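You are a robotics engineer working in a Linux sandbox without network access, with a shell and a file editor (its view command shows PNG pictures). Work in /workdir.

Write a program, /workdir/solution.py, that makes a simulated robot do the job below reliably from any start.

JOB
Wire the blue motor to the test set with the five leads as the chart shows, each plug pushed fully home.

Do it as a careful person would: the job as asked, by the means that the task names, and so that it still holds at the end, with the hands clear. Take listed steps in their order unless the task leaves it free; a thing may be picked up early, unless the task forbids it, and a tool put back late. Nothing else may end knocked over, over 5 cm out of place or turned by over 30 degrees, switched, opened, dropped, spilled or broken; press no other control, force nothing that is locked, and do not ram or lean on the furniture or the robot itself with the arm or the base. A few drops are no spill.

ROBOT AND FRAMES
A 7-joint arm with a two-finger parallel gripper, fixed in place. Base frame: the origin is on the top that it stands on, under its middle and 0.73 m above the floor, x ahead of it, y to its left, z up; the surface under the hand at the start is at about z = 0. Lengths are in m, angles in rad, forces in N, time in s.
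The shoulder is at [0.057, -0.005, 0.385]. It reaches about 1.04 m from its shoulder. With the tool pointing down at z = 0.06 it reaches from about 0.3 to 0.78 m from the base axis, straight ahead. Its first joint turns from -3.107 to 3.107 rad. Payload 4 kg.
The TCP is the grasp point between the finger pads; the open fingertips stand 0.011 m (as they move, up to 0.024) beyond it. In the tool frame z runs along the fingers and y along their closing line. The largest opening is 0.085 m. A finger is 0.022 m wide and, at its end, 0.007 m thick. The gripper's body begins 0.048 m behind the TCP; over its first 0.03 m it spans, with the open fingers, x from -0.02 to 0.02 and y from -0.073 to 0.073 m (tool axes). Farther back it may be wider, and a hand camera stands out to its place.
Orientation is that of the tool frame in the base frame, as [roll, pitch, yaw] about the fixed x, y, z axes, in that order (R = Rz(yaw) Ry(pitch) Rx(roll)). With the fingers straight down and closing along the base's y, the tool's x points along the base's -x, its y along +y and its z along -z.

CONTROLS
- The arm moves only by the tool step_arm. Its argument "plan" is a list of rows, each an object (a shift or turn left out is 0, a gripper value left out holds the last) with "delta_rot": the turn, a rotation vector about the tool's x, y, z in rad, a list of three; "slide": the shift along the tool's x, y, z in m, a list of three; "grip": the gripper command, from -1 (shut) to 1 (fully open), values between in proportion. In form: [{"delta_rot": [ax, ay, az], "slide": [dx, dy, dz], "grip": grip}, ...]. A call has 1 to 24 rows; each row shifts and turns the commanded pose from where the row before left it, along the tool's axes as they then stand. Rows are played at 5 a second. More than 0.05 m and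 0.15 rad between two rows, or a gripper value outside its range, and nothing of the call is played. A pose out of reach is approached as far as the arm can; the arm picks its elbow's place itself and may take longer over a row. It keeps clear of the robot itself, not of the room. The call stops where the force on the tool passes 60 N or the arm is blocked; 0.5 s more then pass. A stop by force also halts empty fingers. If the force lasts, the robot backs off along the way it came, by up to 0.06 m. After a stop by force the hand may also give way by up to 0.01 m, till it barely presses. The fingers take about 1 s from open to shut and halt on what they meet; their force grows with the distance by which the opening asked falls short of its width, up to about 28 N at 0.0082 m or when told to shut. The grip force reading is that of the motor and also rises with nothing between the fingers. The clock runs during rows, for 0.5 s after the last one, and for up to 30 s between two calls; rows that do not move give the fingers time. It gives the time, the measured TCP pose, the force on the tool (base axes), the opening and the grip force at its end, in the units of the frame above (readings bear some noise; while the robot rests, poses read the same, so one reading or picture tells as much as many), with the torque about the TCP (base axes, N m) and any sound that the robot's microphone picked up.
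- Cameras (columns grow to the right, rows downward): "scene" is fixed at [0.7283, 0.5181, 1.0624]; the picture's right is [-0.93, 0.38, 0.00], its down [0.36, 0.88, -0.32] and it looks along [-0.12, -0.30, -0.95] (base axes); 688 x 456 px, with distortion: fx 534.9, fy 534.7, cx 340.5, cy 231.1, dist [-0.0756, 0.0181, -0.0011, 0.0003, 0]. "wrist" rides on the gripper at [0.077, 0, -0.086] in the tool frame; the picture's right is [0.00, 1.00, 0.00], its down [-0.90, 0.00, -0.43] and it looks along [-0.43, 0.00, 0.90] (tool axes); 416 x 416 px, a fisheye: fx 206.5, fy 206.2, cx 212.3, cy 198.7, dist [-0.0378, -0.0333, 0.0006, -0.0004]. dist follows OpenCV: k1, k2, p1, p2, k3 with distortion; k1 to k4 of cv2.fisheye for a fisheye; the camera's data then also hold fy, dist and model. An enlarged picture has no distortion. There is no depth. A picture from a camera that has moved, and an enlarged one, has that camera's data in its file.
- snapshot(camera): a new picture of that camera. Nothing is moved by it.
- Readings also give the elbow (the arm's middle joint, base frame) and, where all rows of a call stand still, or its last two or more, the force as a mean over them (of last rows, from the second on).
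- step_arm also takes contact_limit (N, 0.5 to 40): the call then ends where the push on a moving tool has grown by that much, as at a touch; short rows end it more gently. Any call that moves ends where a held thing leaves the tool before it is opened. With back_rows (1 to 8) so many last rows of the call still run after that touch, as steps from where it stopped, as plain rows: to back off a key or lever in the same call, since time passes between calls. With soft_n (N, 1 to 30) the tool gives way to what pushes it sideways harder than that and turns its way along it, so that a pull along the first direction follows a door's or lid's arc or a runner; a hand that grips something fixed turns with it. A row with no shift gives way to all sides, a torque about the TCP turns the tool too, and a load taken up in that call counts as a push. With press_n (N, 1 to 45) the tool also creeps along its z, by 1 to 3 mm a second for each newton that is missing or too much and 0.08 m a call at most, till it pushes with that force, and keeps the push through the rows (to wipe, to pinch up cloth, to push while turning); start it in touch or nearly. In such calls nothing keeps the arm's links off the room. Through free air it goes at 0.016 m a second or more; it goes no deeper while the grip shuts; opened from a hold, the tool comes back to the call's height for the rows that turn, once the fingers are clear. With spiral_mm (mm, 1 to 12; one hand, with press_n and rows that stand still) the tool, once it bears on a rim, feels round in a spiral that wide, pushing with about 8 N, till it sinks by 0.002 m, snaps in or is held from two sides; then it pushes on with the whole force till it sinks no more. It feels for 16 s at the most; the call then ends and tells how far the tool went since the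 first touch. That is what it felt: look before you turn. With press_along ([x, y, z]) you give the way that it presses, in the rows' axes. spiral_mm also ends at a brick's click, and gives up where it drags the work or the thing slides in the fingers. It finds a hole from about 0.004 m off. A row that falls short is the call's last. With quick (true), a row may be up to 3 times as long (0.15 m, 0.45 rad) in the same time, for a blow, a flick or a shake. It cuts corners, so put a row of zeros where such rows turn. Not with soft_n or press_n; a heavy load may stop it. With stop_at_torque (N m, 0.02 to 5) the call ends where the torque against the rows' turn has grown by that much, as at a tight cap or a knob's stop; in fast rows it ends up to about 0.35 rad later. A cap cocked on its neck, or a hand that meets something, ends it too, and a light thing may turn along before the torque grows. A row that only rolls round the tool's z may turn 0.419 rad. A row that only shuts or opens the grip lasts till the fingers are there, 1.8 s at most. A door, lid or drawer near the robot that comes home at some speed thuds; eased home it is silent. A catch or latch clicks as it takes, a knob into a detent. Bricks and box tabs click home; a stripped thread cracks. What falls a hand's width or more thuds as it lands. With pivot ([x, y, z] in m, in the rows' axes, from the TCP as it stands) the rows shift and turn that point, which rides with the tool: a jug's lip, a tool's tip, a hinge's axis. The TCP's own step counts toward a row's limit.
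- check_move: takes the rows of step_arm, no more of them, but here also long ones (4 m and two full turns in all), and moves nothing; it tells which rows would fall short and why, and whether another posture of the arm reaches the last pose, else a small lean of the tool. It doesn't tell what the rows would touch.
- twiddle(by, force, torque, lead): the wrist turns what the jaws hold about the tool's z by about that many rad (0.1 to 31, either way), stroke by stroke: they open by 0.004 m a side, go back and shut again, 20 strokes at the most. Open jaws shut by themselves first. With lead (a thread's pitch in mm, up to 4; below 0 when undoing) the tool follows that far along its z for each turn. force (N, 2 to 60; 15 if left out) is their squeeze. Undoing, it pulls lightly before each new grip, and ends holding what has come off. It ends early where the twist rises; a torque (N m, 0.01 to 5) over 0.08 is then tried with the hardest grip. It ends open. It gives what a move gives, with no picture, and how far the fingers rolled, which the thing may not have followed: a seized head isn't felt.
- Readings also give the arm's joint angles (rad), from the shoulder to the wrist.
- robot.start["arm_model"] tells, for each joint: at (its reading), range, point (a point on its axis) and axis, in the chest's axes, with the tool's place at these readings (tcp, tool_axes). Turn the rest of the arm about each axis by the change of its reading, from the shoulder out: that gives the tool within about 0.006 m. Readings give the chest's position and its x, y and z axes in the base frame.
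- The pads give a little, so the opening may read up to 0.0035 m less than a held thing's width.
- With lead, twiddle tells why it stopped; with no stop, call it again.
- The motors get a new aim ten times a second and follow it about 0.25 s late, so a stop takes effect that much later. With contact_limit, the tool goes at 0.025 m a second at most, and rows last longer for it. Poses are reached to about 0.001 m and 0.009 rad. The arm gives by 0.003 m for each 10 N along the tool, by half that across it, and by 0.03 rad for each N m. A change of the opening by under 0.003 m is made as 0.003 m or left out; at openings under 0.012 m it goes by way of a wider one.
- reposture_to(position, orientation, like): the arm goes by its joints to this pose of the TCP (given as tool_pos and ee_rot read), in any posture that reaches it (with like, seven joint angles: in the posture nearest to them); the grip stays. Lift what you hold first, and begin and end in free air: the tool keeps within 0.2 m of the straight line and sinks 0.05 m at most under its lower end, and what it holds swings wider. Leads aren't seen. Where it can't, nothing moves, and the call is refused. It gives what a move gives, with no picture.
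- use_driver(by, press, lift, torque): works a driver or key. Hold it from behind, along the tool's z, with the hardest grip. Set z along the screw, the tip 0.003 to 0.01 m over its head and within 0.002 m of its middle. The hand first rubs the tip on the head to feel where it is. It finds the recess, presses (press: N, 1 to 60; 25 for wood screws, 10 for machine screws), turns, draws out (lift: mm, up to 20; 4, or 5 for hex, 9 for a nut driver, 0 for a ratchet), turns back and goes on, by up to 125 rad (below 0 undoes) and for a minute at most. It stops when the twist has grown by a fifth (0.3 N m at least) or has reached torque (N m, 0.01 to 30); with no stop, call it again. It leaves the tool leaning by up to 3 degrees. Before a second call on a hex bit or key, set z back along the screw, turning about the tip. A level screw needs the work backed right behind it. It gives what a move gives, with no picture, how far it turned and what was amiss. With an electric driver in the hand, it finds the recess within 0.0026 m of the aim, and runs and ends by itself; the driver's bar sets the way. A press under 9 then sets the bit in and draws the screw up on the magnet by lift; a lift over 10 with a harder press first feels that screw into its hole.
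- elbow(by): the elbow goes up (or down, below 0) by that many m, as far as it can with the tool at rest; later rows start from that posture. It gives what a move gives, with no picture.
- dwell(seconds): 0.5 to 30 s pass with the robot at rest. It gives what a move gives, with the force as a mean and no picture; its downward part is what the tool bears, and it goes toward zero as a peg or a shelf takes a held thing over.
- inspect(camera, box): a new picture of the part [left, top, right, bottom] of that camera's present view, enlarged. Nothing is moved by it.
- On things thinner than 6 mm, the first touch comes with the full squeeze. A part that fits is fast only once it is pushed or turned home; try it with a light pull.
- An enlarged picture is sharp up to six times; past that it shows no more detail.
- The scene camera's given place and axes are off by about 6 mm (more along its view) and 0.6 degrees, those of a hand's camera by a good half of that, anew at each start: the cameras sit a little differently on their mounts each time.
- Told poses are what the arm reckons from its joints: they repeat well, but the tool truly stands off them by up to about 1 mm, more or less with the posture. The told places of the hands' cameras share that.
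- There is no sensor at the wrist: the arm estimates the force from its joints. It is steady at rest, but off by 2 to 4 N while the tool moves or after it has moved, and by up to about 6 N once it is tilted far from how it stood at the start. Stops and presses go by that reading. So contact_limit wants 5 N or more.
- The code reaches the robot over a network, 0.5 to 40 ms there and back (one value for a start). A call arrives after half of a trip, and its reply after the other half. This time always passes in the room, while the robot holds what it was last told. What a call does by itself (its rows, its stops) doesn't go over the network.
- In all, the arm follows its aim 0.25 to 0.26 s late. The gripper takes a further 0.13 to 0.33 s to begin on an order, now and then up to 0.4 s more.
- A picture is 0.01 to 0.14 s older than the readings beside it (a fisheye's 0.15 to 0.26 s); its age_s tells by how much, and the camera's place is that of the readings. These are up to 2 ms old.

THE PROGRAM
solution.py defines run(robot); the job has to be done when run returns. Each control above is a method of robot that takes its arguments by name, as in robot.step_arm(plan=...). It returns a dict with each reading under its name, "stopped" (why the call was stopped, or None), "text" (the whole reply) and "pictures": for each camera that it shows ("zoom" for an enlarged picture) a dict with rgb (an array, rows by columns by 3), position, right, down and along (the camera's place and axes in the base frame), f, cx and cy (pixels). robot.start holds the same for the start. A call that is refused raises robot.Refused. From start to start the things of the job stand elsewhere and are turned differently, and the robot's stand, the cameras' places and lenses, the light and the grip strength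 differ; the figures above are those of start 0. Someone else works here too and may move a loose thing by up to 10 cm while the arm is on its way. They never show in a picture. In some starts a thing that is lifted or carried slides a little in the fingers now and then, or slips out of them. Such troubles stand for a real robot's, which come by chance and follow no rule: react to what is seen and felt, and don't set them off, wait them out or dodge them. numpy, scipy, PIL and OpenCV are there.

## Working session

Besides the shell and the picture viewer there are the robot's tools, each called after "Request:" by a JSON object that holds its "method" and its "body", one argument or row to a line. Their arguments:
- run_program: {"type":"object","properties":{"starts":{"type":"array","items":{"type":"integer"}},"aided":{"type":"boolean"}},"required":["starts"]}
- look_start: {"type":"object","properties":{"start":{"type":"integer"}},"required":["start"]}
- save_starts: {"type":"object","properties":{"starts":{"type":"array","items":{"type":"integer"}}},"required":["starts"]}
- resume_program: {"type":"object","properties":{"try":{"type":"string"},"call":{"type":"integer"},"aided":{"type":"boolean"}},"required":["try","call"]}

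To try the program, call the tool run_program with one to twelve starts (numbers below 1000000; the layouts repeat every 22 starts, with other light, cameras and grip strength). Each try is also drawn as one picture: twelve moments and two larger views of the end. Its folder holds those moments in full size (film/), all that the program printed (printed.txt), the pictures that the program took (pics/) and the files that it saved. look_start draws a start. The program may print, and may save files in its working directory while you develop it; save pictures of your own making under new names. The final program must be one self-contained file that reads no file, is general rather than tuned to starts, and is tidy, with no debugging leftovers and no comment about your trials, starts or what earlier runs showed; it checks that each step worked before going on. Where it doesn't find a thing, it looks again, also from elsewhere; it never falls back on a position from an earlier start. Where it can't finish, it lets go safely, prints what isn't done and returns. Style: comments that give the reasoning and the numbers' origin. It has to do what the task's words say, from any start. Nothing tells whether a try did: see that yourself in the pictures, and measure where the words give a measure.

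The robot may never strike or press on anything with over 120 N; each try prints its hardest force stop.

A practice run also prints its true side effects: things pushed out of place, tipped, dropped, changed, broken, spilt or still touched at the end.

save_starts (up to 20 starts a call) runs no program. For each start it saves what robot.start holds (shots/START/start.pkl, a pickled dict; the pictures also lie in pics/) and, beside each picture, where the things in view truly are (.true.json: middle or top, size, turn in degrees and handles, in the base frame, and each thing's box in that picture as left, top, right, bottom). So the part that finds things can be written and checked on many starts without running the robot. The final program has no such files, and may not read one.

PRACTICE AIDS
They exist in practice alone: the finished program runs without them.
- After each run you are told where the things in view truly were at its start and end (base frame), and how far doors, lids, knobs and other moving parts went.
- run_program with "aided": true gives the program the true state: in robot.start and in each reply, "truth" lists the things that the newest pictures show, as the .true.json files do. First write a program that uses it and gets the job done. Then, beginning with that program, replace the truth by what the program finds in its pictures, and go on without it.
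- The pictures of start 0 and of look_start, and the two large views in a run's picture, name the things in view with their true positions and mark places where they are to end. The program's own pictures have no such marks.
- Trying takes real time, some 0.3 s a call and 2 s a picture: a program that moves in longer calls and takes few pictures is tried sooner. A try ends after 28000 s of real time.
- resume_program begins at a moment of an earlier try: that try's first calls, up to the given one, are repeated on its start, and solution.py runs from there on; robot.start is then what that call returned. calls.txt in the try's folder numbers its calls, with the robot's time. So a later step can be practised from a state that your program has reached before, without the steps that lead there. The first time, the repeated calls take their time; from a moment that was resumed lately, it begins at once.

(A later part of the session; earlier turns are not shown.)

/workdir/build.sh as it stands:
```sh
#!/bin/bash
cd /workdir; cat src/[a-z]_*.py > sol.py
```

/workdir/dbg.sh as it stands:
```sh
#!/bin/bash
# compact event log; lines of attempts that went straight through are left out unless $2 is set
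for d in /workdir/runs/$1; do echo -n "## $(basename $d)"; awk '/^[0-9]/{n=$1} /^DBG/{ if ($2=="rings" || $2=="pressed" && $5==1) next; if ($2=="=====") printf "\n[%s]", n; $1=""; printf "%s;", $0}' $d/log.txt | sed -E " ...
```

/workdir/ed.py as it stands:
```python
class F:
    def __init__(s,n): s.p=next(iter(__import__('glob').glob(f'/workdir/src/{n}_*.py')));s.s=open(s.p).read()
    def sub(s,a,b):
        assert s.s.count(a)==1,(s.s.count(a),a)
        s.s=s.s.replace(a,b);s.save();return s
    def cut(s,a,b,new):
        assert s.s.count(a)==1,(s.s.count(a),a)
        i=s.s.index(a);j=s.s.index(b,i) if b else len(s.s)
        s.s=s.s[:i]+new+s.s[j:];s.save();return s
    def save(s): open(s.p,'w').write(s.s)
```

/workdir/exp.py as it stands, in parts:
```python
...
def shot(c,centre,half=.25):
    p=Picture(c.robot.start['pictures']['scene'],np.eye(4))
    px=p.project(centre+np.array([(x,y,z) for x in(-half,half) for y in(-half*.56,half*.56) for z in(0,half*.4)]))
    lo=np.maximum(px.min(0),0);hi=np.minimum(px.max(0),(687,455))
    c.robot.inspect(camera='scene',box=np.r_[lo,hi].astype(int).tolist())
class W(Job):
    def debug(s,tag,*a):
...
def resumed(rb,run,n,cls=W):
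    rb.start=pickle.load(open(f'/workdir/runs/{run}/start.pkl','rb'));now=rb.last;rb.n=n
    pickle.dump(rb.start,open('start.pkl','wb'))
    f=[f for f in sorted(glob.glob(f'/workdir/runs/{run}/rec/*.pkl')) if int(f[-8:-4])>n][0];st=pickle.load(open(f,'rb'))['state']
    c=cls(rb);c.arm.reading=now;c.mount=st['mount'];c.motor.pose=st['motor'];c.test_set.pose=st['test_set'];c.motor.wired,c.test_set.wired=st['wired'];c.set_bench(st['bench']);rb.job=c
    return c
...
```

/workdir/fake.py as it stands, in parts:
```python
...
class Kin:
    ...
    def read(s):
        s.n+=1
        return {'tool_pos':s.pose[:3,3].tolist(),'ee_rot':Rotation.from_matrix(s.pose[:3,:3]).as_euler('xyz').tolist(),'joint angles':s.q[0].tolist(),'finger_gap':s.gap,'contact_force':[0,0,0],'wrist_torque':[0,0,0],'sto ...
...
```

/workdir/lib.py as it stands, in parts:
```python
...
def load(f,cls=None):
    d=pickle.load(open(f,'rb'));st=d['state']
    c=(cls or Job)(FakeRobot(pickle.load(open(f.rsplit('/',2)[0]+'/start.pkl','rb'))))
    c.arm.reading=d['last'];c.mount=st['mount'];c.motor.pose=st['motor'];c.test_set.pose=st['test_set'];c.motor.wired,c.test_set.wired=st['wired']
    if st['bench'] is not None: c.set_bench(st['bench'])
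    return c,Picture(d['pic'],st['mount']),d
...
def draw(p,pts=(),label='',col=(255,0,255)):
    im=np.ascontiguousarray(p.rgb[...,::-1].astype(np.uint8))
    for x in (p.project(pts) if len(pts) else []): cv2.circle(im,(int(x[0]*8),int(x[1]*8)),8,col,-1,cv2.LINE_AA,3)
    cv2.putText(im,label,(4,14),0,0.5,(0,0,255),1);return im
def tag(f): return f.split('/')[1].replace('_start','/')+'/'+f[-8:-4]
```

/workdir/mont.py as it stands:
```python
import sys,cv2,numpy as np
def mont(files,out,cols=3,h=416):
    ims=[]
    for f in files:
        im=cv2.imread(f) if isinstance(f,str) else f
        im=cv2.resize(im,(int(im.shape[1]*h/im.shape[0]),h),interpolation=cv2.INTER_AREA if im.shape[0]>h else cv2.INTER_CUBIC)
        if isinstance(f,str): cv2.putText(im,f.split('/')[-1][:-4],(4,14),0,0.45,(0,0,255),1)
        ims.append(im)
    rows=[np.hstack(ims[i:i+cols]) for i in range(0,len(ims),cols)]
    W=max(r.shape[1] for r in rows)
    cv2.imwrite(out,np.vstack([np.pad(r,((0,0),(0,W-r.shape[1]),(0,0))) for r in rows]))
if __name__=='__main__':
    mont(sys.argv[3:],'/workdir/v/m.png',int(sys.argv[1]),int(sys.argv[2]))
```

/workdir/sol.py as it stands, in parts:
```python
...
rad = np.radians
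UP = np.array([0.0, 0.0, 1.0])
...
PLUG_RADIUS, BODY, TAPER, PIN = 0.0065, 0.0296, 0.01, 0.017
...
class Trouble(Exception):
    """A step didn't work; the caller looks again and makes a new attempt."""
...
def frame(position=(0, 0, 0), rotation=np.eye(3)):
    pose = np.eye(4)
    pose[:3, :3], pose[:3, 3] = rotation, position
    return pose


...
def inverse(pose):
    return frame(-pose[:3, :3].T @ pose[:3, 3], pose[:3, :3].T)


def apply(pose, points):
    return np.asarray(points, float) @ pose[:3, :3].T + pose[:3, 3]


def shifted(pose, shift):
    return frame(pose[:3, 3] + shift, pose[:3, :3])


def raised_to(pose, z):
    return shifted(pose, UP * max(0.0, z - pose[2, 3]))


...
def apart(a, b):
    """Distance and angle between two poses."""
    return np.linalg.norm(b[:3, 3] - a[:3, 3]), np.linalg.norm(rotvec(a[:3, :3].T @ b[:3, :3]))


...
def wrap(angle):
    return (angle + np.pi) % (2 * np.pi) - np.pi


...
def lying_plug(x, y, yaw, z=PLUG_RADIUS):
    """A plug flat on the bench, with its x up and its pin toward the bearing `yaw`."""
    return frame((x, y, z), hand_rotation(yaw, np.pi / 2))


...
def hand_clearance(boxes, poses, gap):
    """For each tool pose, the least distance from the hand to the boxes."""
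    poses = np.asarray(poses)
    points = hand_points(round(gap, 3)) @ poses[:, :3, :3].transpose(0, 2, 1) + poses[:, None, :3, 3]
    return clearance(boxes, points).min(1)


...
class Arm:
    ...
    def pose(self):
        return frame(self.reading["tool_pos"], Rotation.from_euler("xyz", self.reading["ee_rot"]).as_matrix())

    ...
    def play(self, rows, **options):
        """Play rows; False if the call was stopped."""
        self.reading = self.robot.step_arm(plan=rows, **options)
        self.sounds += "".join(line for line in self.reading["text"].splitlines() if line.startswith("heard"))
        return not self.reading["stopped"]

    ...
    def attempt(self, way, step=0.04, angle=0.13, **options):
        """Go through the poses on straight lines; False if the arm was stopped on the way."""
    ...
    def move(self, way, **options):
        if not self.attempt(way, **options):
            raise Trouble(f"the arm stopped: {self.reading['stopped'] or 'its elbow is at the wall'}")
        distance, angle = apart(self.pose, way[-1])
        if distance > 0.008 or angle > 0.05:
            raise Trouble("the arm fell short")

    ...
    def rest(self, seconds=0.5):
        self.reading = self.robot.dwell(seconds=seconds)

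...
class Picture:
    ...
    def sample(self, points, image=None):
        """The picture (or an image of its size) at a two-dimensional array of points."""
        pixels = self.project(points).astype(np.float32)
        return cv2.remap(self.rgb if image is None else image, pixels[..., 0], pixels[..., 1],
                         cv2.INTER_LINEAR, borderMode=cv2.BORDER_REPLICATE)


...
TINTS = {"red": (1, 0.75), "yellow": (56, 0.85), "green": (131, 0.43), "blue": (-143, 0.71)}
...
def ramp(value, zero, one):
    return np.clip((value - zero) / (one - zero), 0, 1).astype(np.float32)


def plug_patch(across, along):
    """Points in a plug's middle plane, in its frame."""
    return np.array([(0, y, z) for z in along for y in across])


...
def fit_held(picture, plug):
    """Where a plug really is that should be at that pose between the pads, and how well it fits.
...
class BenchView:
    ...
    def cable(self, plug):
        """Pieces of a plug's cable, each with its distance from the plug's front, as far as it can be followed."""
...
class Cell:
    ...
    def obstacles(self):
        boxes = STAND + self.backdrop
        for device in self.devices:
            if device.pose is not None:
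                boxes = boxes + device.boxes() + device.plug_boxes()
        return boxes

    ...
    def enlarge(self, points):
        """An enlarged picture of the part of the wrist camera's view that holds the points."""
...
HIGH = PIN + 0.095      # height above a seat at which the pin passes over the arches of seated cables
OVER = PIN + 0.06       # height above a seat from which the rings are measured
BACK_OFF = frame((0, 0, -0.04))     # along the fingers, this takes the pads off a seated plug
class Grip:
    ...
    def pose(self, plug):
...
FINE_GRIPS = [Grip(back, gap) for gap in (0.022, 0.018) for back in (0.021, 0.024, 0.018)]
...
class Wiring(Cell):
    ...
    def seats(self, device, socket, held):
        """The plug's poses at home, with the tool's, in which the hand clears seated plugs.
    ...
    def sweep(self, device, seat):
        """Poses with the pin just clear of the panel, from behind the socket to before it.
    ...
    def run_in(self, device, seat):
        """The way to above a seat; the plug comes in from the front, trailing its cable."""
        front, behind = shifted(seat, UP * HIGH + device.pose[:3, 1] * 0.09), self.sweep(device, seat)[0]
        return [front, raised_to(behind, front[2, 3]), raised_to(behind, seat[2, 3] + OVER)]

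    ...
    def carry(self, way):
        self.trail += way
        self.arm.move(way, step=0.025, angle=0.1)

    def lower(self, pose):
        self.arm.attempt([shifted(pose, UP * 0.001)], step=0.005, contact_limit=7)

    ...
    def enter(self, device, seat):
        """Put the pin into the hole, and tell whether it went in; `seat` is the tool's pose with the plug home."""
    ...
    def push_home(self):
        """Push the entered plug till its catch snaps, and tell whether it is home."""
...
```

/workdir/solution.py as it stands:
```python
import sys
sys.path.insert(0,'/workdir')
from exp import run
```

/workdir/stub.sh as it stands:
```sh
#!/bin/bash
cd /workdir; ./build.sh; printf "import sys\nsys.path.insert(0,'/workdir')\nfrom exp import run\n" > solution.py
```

```bash
cd /workdir; cat lib.py rec.py | head -90; cat held_set.py | head -30; ls -d runs/0[4-6]* | wc -l; nproc
```

```text
from sol import *
import pickle,glob,json,time,sys
from mont import mont
np.set_printoptions(precision=4,suppress=True,linewidth=160)
class FakeRobot:
    class Refused(Exception): pass
    def __init__(s,start): s.start=start
    def check_move(s,**k): return {}
def load(f,cls=None):
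    d=pickle.load(open(f,'rb'));st=d['state']
    c=(cls or Job)(FakeRobot(pickle.load(open(f.rsplit('/',2)[0]+'/start.pkl','rb'))))
    c.arm.reading=d['last'];c.mount=st['mount'];c.motor.pose=st['motor'];c.test_set.pose=st['test_set'];c.motor.wired,c.test_set.wired=st['wired']
    if st['bench'] is not None: c.set_bench(st['bench'])
    return c,Picture(d['pic'],st['mount']),d
def recs(pat,who):
    for f in sorted(glob.glob(f'runs/{pat}/rec/*.pkl')):
        if who in pickle.load(open(f,'rb'))['who']: yield f
def draw(p,pts=(),label='',col=(255,0,255)):
    im=np.ascontiguousarray(p.rgb[...,::-1].astype(np.uint8))
    for x in (p.project(pts) if len(pts) else []): cv2.circle(im,(int(x[0]*8),int(x[1]*8)),8,col,-1,cv2.LINE_AA,3)
    cv2.putText(im,label,(4,14),0,0.5,(0,0,255),1);return im
def tag(f): return f.split('/')[1].replace('_start','/')+'/'+f[-8:-4]
"""Development only: a robot proxy that records calls, pictures and truth."""
import pickle, time, numpy as np, cv2, traceback, sys, os
KNOWN=('time_s','tool_pos','ee_rot','contact_force','wrist_torque','finger_gap','gripper_force','joint angles','elbow','chest position','chest axes',"joints allow a turn about the tool's z of",'mean force')
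def out(*a):
    with open('log.txt','a') as f: print(*a,file=f)
class Rec:
    def __init__(s,robot,n0=0):
        s._r=robot;s.start=robot.start;s.Refused=robot.Refused;s.n=n0;s.last=robot.start;s.t0=time.time()
        os.makedirs('rec',exist_ok=True)
        pickle.dump(robot.start,open('start.pkl','wb'))
        s.truth=robot.start.get('truth');s.job=None
    def __getattr__(s,name):
        f=getattr(s._r,name)
        def call(**k):
            s.n+=1
            who='/'.join(fr.name for fr in traceback.extract_stack()[:-1] if fr.filename.endswith('sol.py'))[-60:]
            try: r=f(**k)
            except s.Refused as e:
                out(s.n,name,'REFUSED',e,who);raise
            if r.get('truth'): s.truth=r['truth']
            if 'tool_pos' in r:
                s.last=r
                extra=[l[:80] for l in r['text'].split('\n') if l.split(':')[0] not in KNOWN]
                if name=='reposture_to': extra.append('like '+str(np.round(np.subtract(r['joint angles'],k['like']),2).tolist()))
                extra=[e for e in extra if not e.startswith(('hardest press','stops so far','mean force'))]
                out(s.n,name[:4],'t',r['time_s'],'p',r['tool_pos'],'F',r['contact_force'],'gap',r['finger_gap'],'q',np.round(r['joint angles'],1).tolist(),who.split('/',0)[0][-34:],extra or '')
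            elif name=='check_move':
                if 'would fall short' in r['text']: out(s.n,'check',r['text'][:170],who[-30:])
            for cam,pic in r.get('pictures',{}).items():
                st={}
                if s.job is not None:
                    st=dict(mount=s.job.mount,motor=s.job.motor.pose,test_set=s.job.test_set.pose,wired=(dict(s.job.motor.wired),dict(s.job.test_set.wired)),bench=s.job.bench)
                pickle.dump(dict(pic=pic,last={a:b for a,b in s.last.items() if a not in('pictures','truth')},truth=r.get('truth'),who=who,state=st),open(f'rec/{s.n:04d}.pkl','wb'))
                out(s.n,'pic',cam,'f',pic['f'],who[-40:])
            return r
        return call
from lib import *
import re
out=[]
for run in sorted(glob.glob('runs/01[78]*')+glob.glob('runs/02*')):
    if not glob.glob(run+'/rec/*'): continue
    what={};cur='';last=None;over={}
    for l in open(run+'/log.txt'):
        if l.startswith('DBG ====='): cur=l[10:].strip()
        m=re.match(r'(\d+) pic.*held_pose',l)
        if m: what[int(m[1])]=cur;last=int(m[1])
        if l.startswith('DBG over'): over[last]=np.array(l[10:-2].split(),float)
    for n,w in what.items():
        f=f'{run}/rec/{n:04d}.pkl';c,p,d=load(f);tool=c.arm.pose
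        T=[t for t in d['truth'] or [] if t['name']==w.split()[0]+' plug']
        T=min(T,key=lambda t:np.linalg.norm(t['centre']-apply(tool,(0,0,.015))),default=None)
        if T is None or np.linalg.norm(T['centre']-apply(tool,(0,0,.015)))>.03: T=None
        out.append(dict(f=f,what=w,over=over.get(n),T=T,tool=tool,who=d['who'].split('/')[-3],gap=c.arm.gap))
pickle.dump(out,open('v/held.pkl','wb'));print(len(out),sum(o['T'] is not None for o in out))
89
2
```

```bash
cd /workdir; cat > drape_set.py <<'E'
from lib import *
import re,multiprocessing as mp
p0=lying_plug(0,0,0);meant=inverse(FINE_GRIPS[0].pose(p0))@p0
jobs=[]
for run in sorted(glob.glob('runs/04*')+glob.glob('runs/05*')+glob.glob('runs/06*')):
    if not glob.glob(run+'/rec/*'): continue
    cur='red motor';L=open(run+'/log.txt').read().splitlines()
    for i,l in enumerate(L):
        if l.startswith('DBG =====') and 'END' not in l: cur=l[10:].strip()
        m=re.match(r'(\d+) pic.*wire/held_pose',l)
        if m: jobs.append((f'{run}/rec/{int(m[1]):04d}.pkl',cur,L[i+1] if i+1<len(L) else ''))
def one(j):
    try:
        c,p,d=load(j[0]);plug,fit=fit_held(p,c.arm.pose@meant)
    except Exception as e: return None
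    return (*j,plug,fit)
if __name__=='__main__':
    print(len(jobs))
    with mp.Pool(2) as P: R=[r for r in P.map(one,jobs) if r]
    pickle.dump(R,open('v/drape.pkl','wb'));print(len(R))
E
OMP_NUM_THREADS=1 timeout 570 python drape_set.py
```

```text
303
303
```

```bash
cd /workdir; cat > drape_eval.py <<'E'
from lib import *
R=pickle.load(open('v/drape.pkl','rb'));S=[]
for f,cur,over,plug,fit in R:
    c,p,d=load(f);colour=cur.split()[0]
    pts=apply(plug,plug_patch((-0.0012,0,0.0012),np.arange(0.0,PIN-0.002,0.0005))+(0.001,0,0)).reshape(-1,3,3)
    rgb=np.log(p.sample(pts)+4);r,g,b=rgb.transpose(2,0,1)
    tint=(2*r-g-b)/np.sqrt(6)+1j*(g-b)/np.sqrt(2)
    sc={k:(ramp(np.abs(tint)/s,.25,1.0)*ramp(np.abs(wrap(np.angle(tint)-rad(h))),rad(32),rad(18))).min(1) for k,(h,s) in TINTS.items() if k!=colour}
    sc={k:np.convolve(v,np.ones(4)/4,'valid').max() for k,v in sc.items()}
    k=max(sc,key=sc.get);dark=np.convolve(rgb.mean(2).max(1),np.ones(4)/4,'valid').min()
    S.append((sc[k],k,dark,f,cur,over,plug,p))
S.sort(key=lambda s:-s[0])
print([round(s[0],2) for s in S[:30]])
ims=[draw(s[-1],apply(s[-2],[(0,0,0),(0,0,PIN)]),f'{tag(s[3])} {s[1]} {s[0]:.2f}') for s in S[:12]]
S.sort(key=lambda s:s[2]);print([round(s[2],2) for s in S[:30]])
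ims+=[draw(s[-1],apply(s[-2],[(0,0,0),(0,0,PIN)]),f'{tag(s[3])} dark {s[2]:.2f}') for s in S[:6]]
mont(ims,'v/m.png',6,280)
E
python drape_eval.py
```

```text
[np.float64(0.96), np.float64(0.88), np.float64(0.69), np.float64(0.61), np.float64(0.6), np.float64(0.49), np.float64(0.47), np.float64(0.45), np.float64(0.43), np.float64(0.31), np.float64(0.15), np.float64(0.09), np.float64(0.06), np.float64(0.05), np.float64(0.05), np.float64(0.04), np.float64(0.03), np.float64(0.03), np.float64(0.02), np.float64(0.02), np.float64(0.01), np.float64(0.01), np.float64(0.01), np.float64(0.01), np.float64(0.01), np.float64(0.01), np.float64(0.01), np.float64(0.01), np.float64(0.0), np.float64(0.0)]
[np.float64(3.32), np.float64(3.47), np.float64(3.55), np.float64(3.55), np.float64(3.56), np.float64(3.57), np.float64(3.59), np.float64(3.62), np.float64(3.64), np.float64(3.64), np.float64(3.66), np.float64(3.66), np.float64(3.66), np.float64(3.66), np.float64(3.67), np.float64(3.68), np.float64(3.7), np.float64(3.7), np.float64(3.71), np.float64(3.73), np.float64(3.73), np.float64(3.77), np.float64(3.77), np.float64(3.77), np.float64(3.77), np.float64(3.78), np.float64(3.78), np.float64(3.79), np.float64(3.8), np.float64(3.8)]
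```

View /workdir/v/m.png

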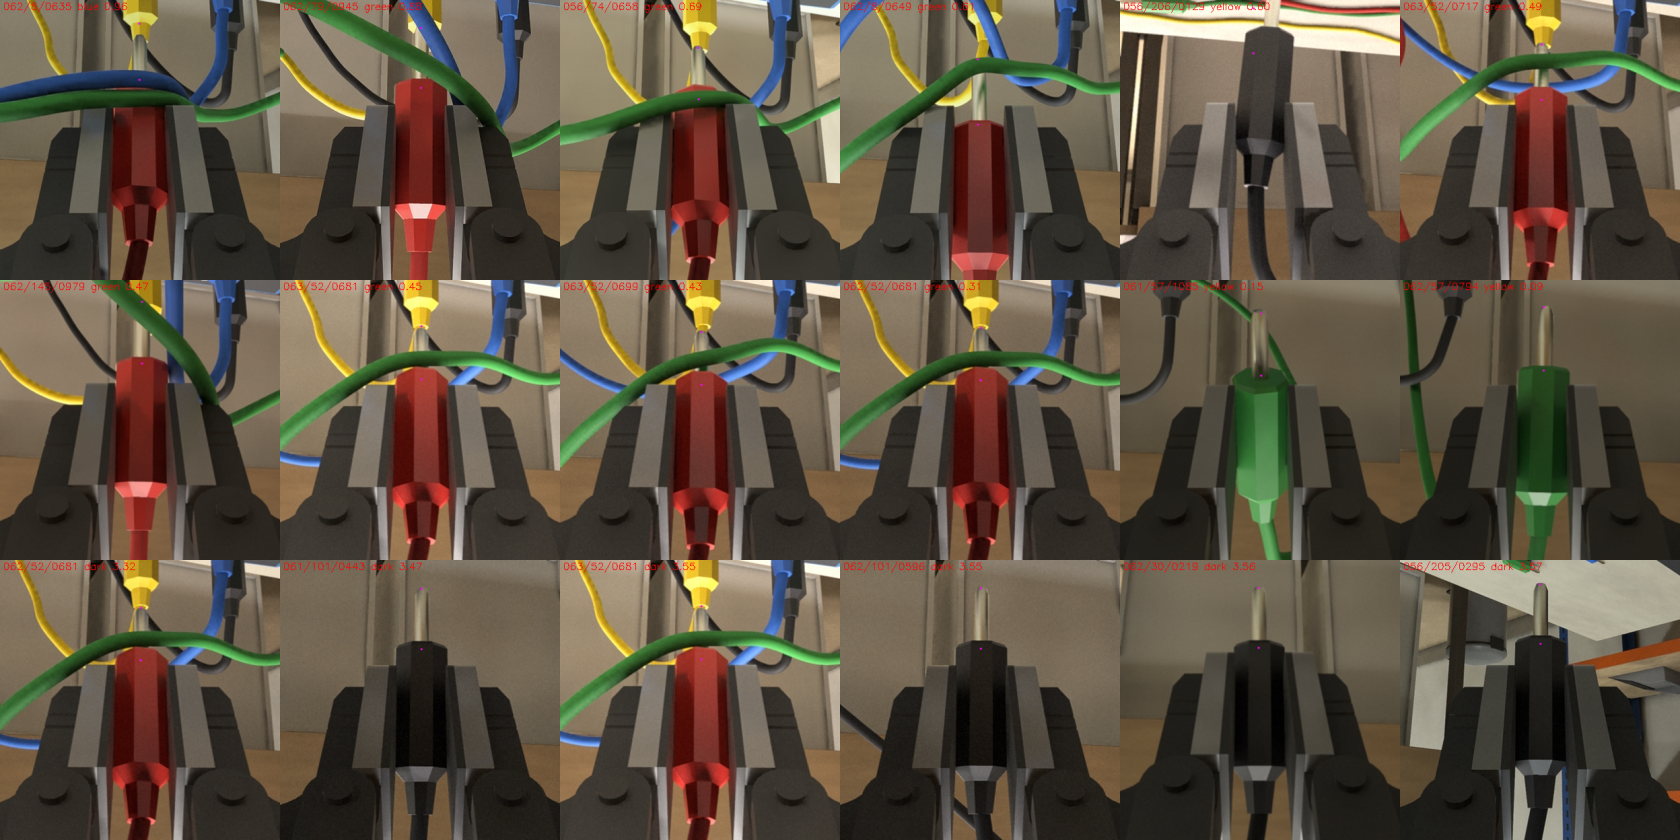

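```bash
cd /workdir; for r in 062_start8 062_start79 056_start74 062_start145; do echo $r; ./dbg.sh $r 1 | grep -A6 "red motor" | cut -c1-330; done; grep -n "carry\|open_to" runs/062_start52/log.txt | tail -8 | cut -c1-170
```

```text
062_start8
[582] red motor; rough[-.37,-.22]; slip -4.8; slip 1.1; over -5.4 3.5; hop 4.4; push F -3.3; circle F -5.0; circle F -9.0; circle F -20.5; drawn T [-1.2,1.3,-3.9] .0128; over 2.9 3.3; !! the plug has slid in the fingers;
[660] red motor; over -.2 5.9; hop 6.2; push T -14.8;
[724] END 10 t 1120.4 real 1574;
062_start79
[908] red motor; over -1.8 5.4; hop 5.9; push T -11.1;
[969] END 10 t 1390.7 real 1705;
056_start74
[573] red motor; !! the fingers landed on something;
[604] red motor; noroute [(1,0,1000,5)]; rough[-.35,-.23]; slip -5.7; slip -2.4; over -16.1 4.5; !! the plug has slid in the fingers;
[669] red motor; over .0 5.8; hop 6.0; push T -11.9;
[732] END 10 t 1137.0 real 1610;
062_start145
[941] red motor; over 4.9 5.0; hop 6.2; push T -12.3;
[1004] END 10 t 1420.0 real 1558;
724:669 step t 1021.1 p [0.2789, 0.2226, 0.0241] F [-0.2, -0.4, -0.1] gap 0.0173 q [0.9, 1.4, 0.7, 1.6, -1.0, 1.5, -2.8] ect/take_aside/regrip/open_to/play 
727:672 step t 1024.7 p [0.2814, 0.2227, 0.0244] F [-0.6, -1.0, 0.6] gap 0.0135 q [0.9, 1.4, 0.7, 1.6, -0.9, 1.5, -2.8] _aside/regrip/shut_on/open_to/play 
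730:674 step t 1027.7 p [0.3182, 0.1955, 0.1224] F [-1.3, 1.1, -0.3] gap 0.0135 q [0.9, 1.0, 0.8, 1.8, -0.8, 1.3, -2.3] nnect/wire/carry/move/attempt/play 
731:675 step t 1029.8 p [0.3682, 0.1633, 0.2054] F [-1.0, 0.4, -0.4] gap 0.0135 q [0.7, 0.7, 0.7, 2.0, -0.8, 1.2, -1.5] nnect/wire/carry/move/attempt/play 
732:676 step t 1032.0 p [0.4041, 0.1401, 0.2664] F [0.2, -1.2, 2.1] gap 0.0135 q [0.3, 0.6, 0.6, 1.9, -0.8, 1.3, -0.7] nnect/wire/carry/move/attempt/play 
733:677 step t 1034.1 p [0.4228, 0.0192, 0.2635] F [-1.1, 1.2, 1.0] gap 0.0135 q [-0.0, 0.7, 0.6, 1.8, -0.8, 1.5, -0.3] nnect/wire/carry/move/attempt/play 
734:678 step t 1034.8 p [0.4227, 0.0198, 0.2457] F [-0.5, -0.8, 0.4] gap 0.0135 q [-0.0, 0.7, 0.5, 1.8, -0.8, 1.5, -0.3] nnect/wire/carry/move/attempt/play 
758:694 step t 1058.1 p [0.4211, 0.051, 0.1698] F [2.5, -0.5, 0.1] gap 0.0219 q [0.2, 0.7, 0.5, 2.0, -0.8, 1.1, -0.3] connect/wire/leave_in/open_to/play 
```

```bash
cd /workdir; cat > res.py <<'E'
from exp import *
def go(rb):
    c=resumed(rb,'062_start52',678);arm=c.arm;M=c.motor.pose
    p0=lying_plug(0,0,0);meant=inverse(FINE_GRIPS[0].pose(p0))@p0
    best=min(((apart(c.run_in(c.motor,seat)[-1],arm.pose)[1],lean,seat) for lean,seat in c.seats(c.motor,'U1',meant)),key=lambda t:t[0])
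    seat=best[2]
    at=lambda u,v,z:shifted(seat,M[:3,:3]@(u,v,z))
    def pics(): arm.rest();c.enlarge(apply(arm.pose@meant,plug_patch((-0.012,0.012),(-BODY-0.014,PIN+0.008))));shot(c,M[:3,3]+M[:3,:3]@(.03,0,.0),.12)
    for u0,u,v in ((0,.05,-.025),(0.06,.06,-.025),(0,0,-.06),(0.06,.06,0.0)):
        arm.move([raised_to(arm.pose,seat[2,3]+HIGH),at(0,.13,HIGH),at(u0,.09,HIGH),at(u,v,HIGH),at(u,v,OVER)],step=.025);pics()
        arm.move([at(u,v,PIN+.004),at(0,min(v,-.02) if v<0 else 0,PIN+.004),at(0,.009,PIN+.004),at(0,0,PIN+.004)],step=.008);pics()
E
./stub.sh
```

```text
(no output)
```

Request:
{"method": "resume_program", "body": {
  "try": "062_start52",
  "call": 678,
  "aided": true
}}

```text
start 52: the program ran to its end; ended at 1090 s after 40 calls; force stops 0; side effects: te red lead b is still touched; picture: runs/064_start52/film.png
truly, at the start (base frame, m): red test lead middle [0.519, 0.247, 0.003]; red plug middle [0.828, 0.26, 0.006], turned 86.0 degrees; red plug middle [0.212, 0.265, 0.007], turned 164.0 degrees; black test lead middle [0.538, 0.164, 0.003]; black plug middle [0.847, 0.159, 0.006], turned 82.0 degrees; black plug middle [0.229, 0.167, 0.006], turned 9.0 degrees; yellow test lead middle [0.603, 0.323, 0.002]; yellow plug middle [0.912, 0.314, 0.006], turned 61.0 degrees; yellow plug middle [0.293, 0.331, 0.006], turned 56.0 degrees; blue test lead middle [0.494, 0.182, 0.002]; blue plug middle [0.796, 0.215, 0.006], turned 94.0 degrees; blue plug middle [0.192, 0.136, 0.006], turned -80.0 degrees; green test lead middle [0.413, 0.256, 0.003]; green plug middle [0.717, 0.294, 0.006], turned 96.0 degrees; green plug middle [0.108, 0.235, 0.006], turned 94.0 degrees; wiring chart middle [0.605, -0.193, 0.133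], turned -173.0 degrees
truly, at the end (base frame, m): red test lead middle [0.547, 0.126, 0.113]; red plug middle [0.726, 0.1, 0.081], turned 134.0 degrees; red plug middle [0.418, 0.06, 0.173], turned 153.0 degrees; black test lead middle [0.507, 0.146, 0.089]; black plug middle [0.687, 0.091, 0.081], turned 103.0 degrees; black plug middle [0.358, 0.092, 0.149], turned -86.0 degrees; yellow test lead middle [0.522, 0.155, 0.087]; yellow plug middle [0.648, 0.081, 0.081], turned 74.0 degrees; yellow plug middle [0.396, 0.096, 0.149], turned -129.0 degrees; blue test lead middle [0.498, 0.145, 0.091]; blue plug middle [0.609, 0.072, 0.081], turned 118.0 degrees; blue plug middle [0.38, 0.058, 0.149], turned -131.0 degrees; green test lead middle [0.473, 0.138, 0.103]; green plug middle [0.57, 0.063, 0.081], turned 132.0 degrees; green plug middle [0.342, 0.055, 0.149], turned -85.0 degrees; blue motor middle [0.379, 0.075, 0.069], turned -175.0 degrees
```

```bash
cd /workdir; cat > pics2.py <<'E'
import sys,glob
from PIL import Image
fs=sorted(glob.glob(f'/workdir/runs/{sys.argv[1]}/pics/*.png'),key=lambda f:int(f.split('/')[-1].split('_')[0]))
if len(sys.argv)>2: fs=fs[slice(*[int(x) if x else None for x in sys.argv[2].split(':')])]
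W,H=400,270
m=Image.new('RGB',(4*W,H*((len(fs)+3)//4)))
for i,f in enumerate(fs):
    x=Image.open(f);x.thumbnail((W,H));m.paste(x,(W*(i%4),H*(i//4)))
m.save('/workdir/v/m.png')
E
python pics2.py 064_start52
```

```text
(no output)
```

View /workdir/v/m.png

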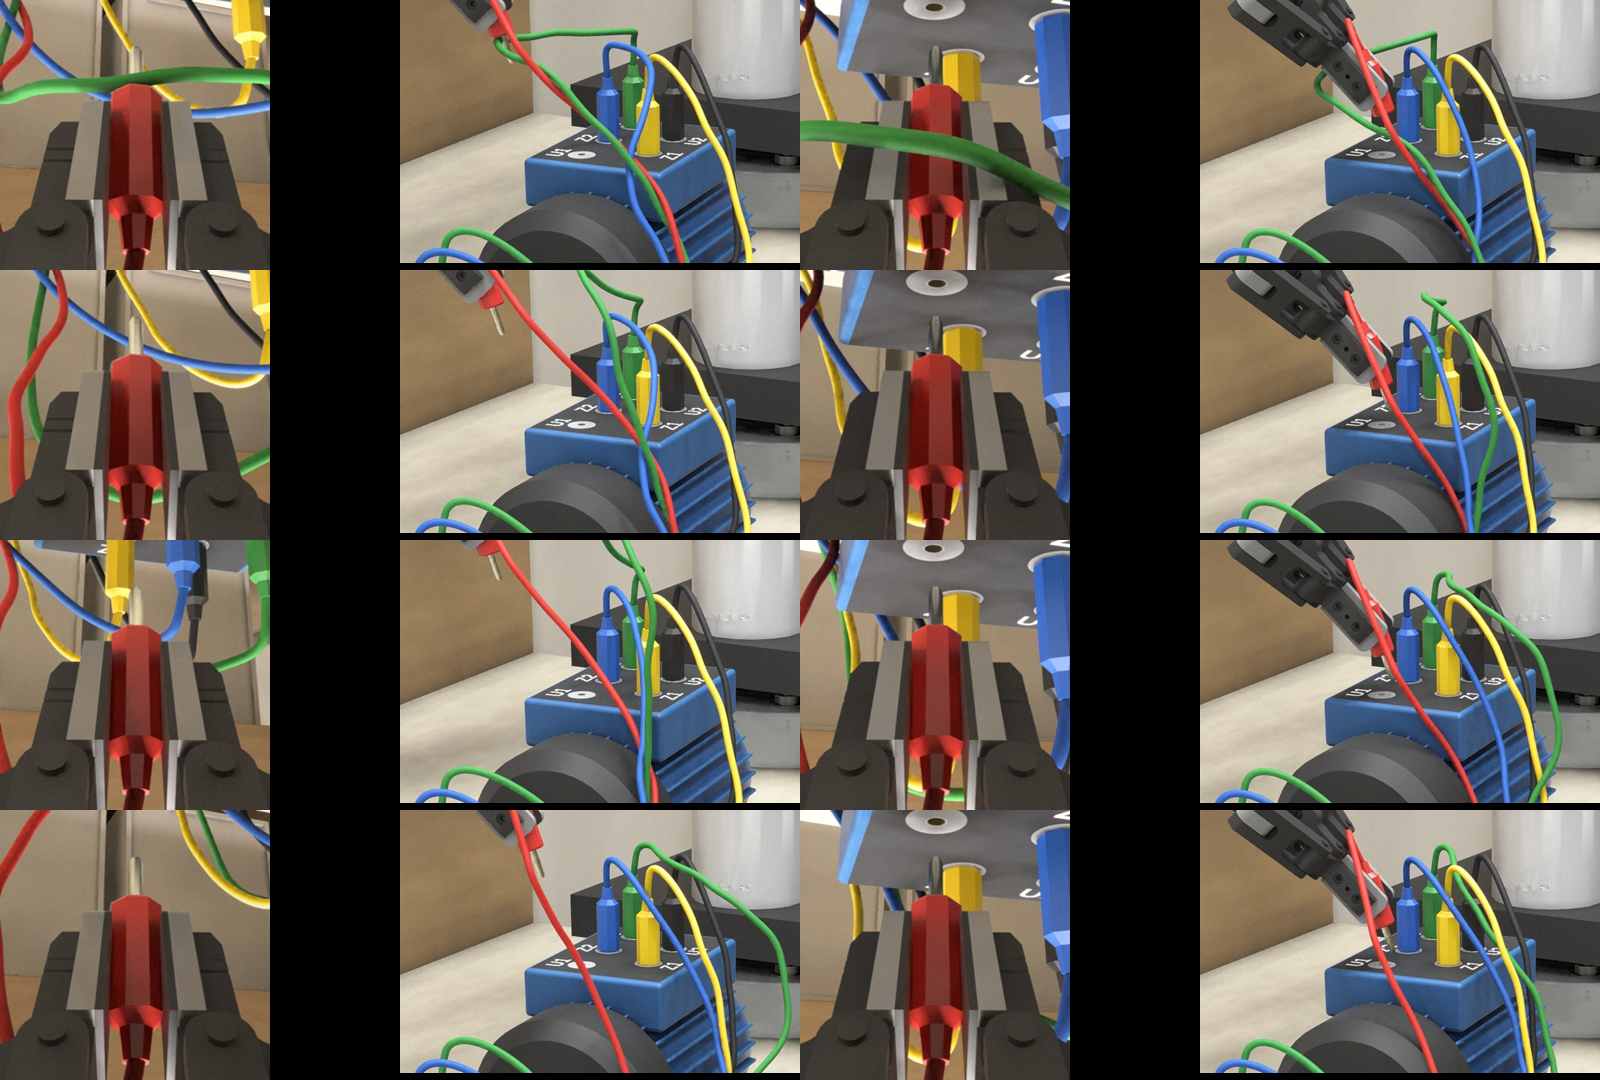

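```bash
cd /workdir; python - <<'E'
from ed import F
f=F('e')
f.sub('''BACK_OFF = frame((0, 0, -0.04))     # along the fingers, this takes the pads off a seated plug
''','''BACK_OFF = frame((0, 0, -0.04))     # along the fingers, this takes the pads off a seated plug
# The motor's cables arch past this socket on their way to the test set, high enough for a pin to
# hook them.  So its plug passes that far to the side, where they hang lower.
ASIDE = {"U1": 0.06}
''')
f.cut('    def sweep(self, device, seat):','        for swing, rise in','''    def sweep(self, device, socket, seat):
        """Poses with the pin just clear of the panel: where it comes down, behind the socket, and before it.

        Seated cables arch over their neighbours, and would get pinched under a plug that
        came straight down.  Coming from behind, the plug pushes them away to the front.
        """
        poses = [shifted(seat, UP * (PIN + 0.0015) + device.pose[:3, 1] * v) for v in (-0.025, -0.018, -0.01, 0, 0.009)]
        free = np.minimum(*(hand_clearance(self.obstacles(), [shifted(pose, UP * z) for pose in poses], 0.013)
                            for z in (0.0, OVER - PIN)))
        poses = [pose for pose, room in zip(poses, free) if room > 0.003] or poses[3:4]
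        return [shifted(poses[0], device.pose[:3, 0] * ASIDE.get(socket, 0.0)), poses[0], poses[-1]]

    def run_in(self, device, socket, seat):
        """The way to above a seat; the plug comes in from the front, trailing its cable."""
        front, behind = shifted(seat, UP * HIGH + device.pose[:3, 1] * 0.09), self.sweep(device, socket, seat)[0]
        return [front, shifted(front, device.pose[:3, 0] * ASIDE.get(socket, 0.0)),
                raised_to(behind, front[2, 3]), raised_to(behind, seat[2, 3] + OVER)]

    def carries(self, lift, run_in, held):
        """Ways that begin with the poses of the lift and end with those of the run-in."""
        front, *rest = run_in
''')
f.sub('''            for carry in itertools.islice(self.carries(lift, device, seat, held), 2):
                yield [start] + carry + [self.sweep(device, seat)[0], seat, seat @ BACK_OFF], lean, carry''',
'''            for carry in itertools.islice(self.carries(lift, self.run_in(device, socket, seat), held), 2):
                yield [start] + carry + [self.sweep(device, socket, seat)[0], seat, seat @ BACK_OFF], lean, carry''')
f.sub('def enter(self, device, seat):','def enter(self, device, socket, seat):')
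f.sub('arm, sweep = self.arm, self.sweep(device, seat)','arm, sweep = self.arm, self.sweep(device, socket, seat)')
f.sub('arm.attempt([sweep[0], sweep[-1]], step=0.005, contact_limit=8)','arm.attempt(sweep, step=0.005, contact_limit=8)')
f.sub('run_in = self.run_in(device, seat)','run_in = self.run_in(device, socket, seat)')
f.sub('and tell whether it is home."""','and tell whether it did."""')
f.cut('        if "snap" not in arm.sounds:\n            return False','    def draw_out','''        return "snap" in arm.sounds

    def bottoms(self):
        """Press the snapped plug onto the panel, and tell whether it feels hard there."""
        arm = self.arm
        # At a stop the hand gives way, and can draw the plug back by 0.002 m.  So the last push
        # has no stop, and is eased off before the fingers open.
        for force in (20, 4):
            before = arm.pose
            arm.play([{}] * 3, press_n=force, press_along=(before[:3, :3].T @ -UP).tolist())
            self.debug("pressed", round(arm.pose[2, 3] * 1000, 1), round(arm.force[2]), arm.sounds.count("snap"))
        # That lets it rise by 0.0004 m at most, but on a pinched cable by 0.0007 m or more.
        return arm.pose[2, 3] - before[2, 3] < 0.00055

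''')
f.sub('''        for _ in range(3):
            arm.rest()
            self.remeasure''','''        for is_last in (False, False, True):
            arm.rest()
            self.remeasure''')
f.sub('''            is_home = self.enter(device, seat) and self.push_home()
''','''            # If it feels soft time after time, it is the device that gives.
            is_home = self.enter(device, socket, seat) and self.push_home() and (self.bottoms() or is_last)
''')
f.cut('            # A cable that the plug has scooped up','        device.may_have_moved = True\n        raise Trouble("the plug doesn','''            # A cable that the pin has hooked drops off as the plug makes its run-in anew.
            arm.move([raised_to(arm.pose, seat[2, 3] + HIGH), *carry[-4:]], step=0.02)
''')
E
grep -n "sweep\|run_in\|carries" src/*.py | cut -c1-160; cp exp_main.py exp.py; ./stub.sh; python -c "import sol"; cat summ.py | head -30
```

```text
src/e_job.py:127:    def sweep(self, device, socket, seat):
src/e_job.py:139:    def run_in(self, device, socket, seat):
src/e_job.py:141:        front, behind = shifted(seat, UP * HIGH + device.pose[:3, 1] * 0.09), self.sweep(device, socket, seat)[0]
src/e_job.py:145:    def carries(self, lift, run_in, held):
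src/e_job.py:147:        front, *rest = run_in
src/e_job.py:168:            for carry in itertools.islice(self.carries(lift, self.run_in(device, socket, seat), held), 2):
src/e_job.py:169:                yield [start] + carry + [self.sweep(device, socket, seat)[0], seat, seat @ BACK_OFF], lean, carry
src/e_job.py:466:        arm, sweep = self.arm, self.sweep(device, socket, seat)
src/e_job.py:467:        if not arm.attempt([shifted(sweep[0], UP * 0.004)], step=0.005, contact_limit=15):
src/e_job.py:469:        arm.attempt(sweep, step=0.005, contact_limit=8)
src/e_job.py:568:                    run_in = self.run_in(device, socket, seat)
src/e_job.py:569:                    yield ([aloft(seat @ BACK_OFF), seat @ BACK_OFF, seat], [shifted(seat, UP * HIGH), run_in[0], top],
src/e_job.py:570:                           down, (held, lean, run_in))
# per run: what the last truth says about the plugs, and device moves
from lib import *
for run in sorted(glob.glob('runs/'+sys.argv[1])):
    seen={};first={};moved=[]
    for f in sorted(glob.glob(run+'/rec/*.pkl')):
        d=pickle.load(open(f,'rb'))
        for t in d['truth'] or []:
            if t['name'] in('blue motor','motor test set','wiring chart'):
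                if t['name'] in seen and np.linalg.norm(np.subtract(t['centre'],seen[t['name']]))>.004: moved.append((f[-8:-4],t['name'],np.round(np.subtract(t['centre'],seen[t['name']]),3).tolist()))
                seen[t['name']]=t['centre']
    print(run[5:],moved)
```

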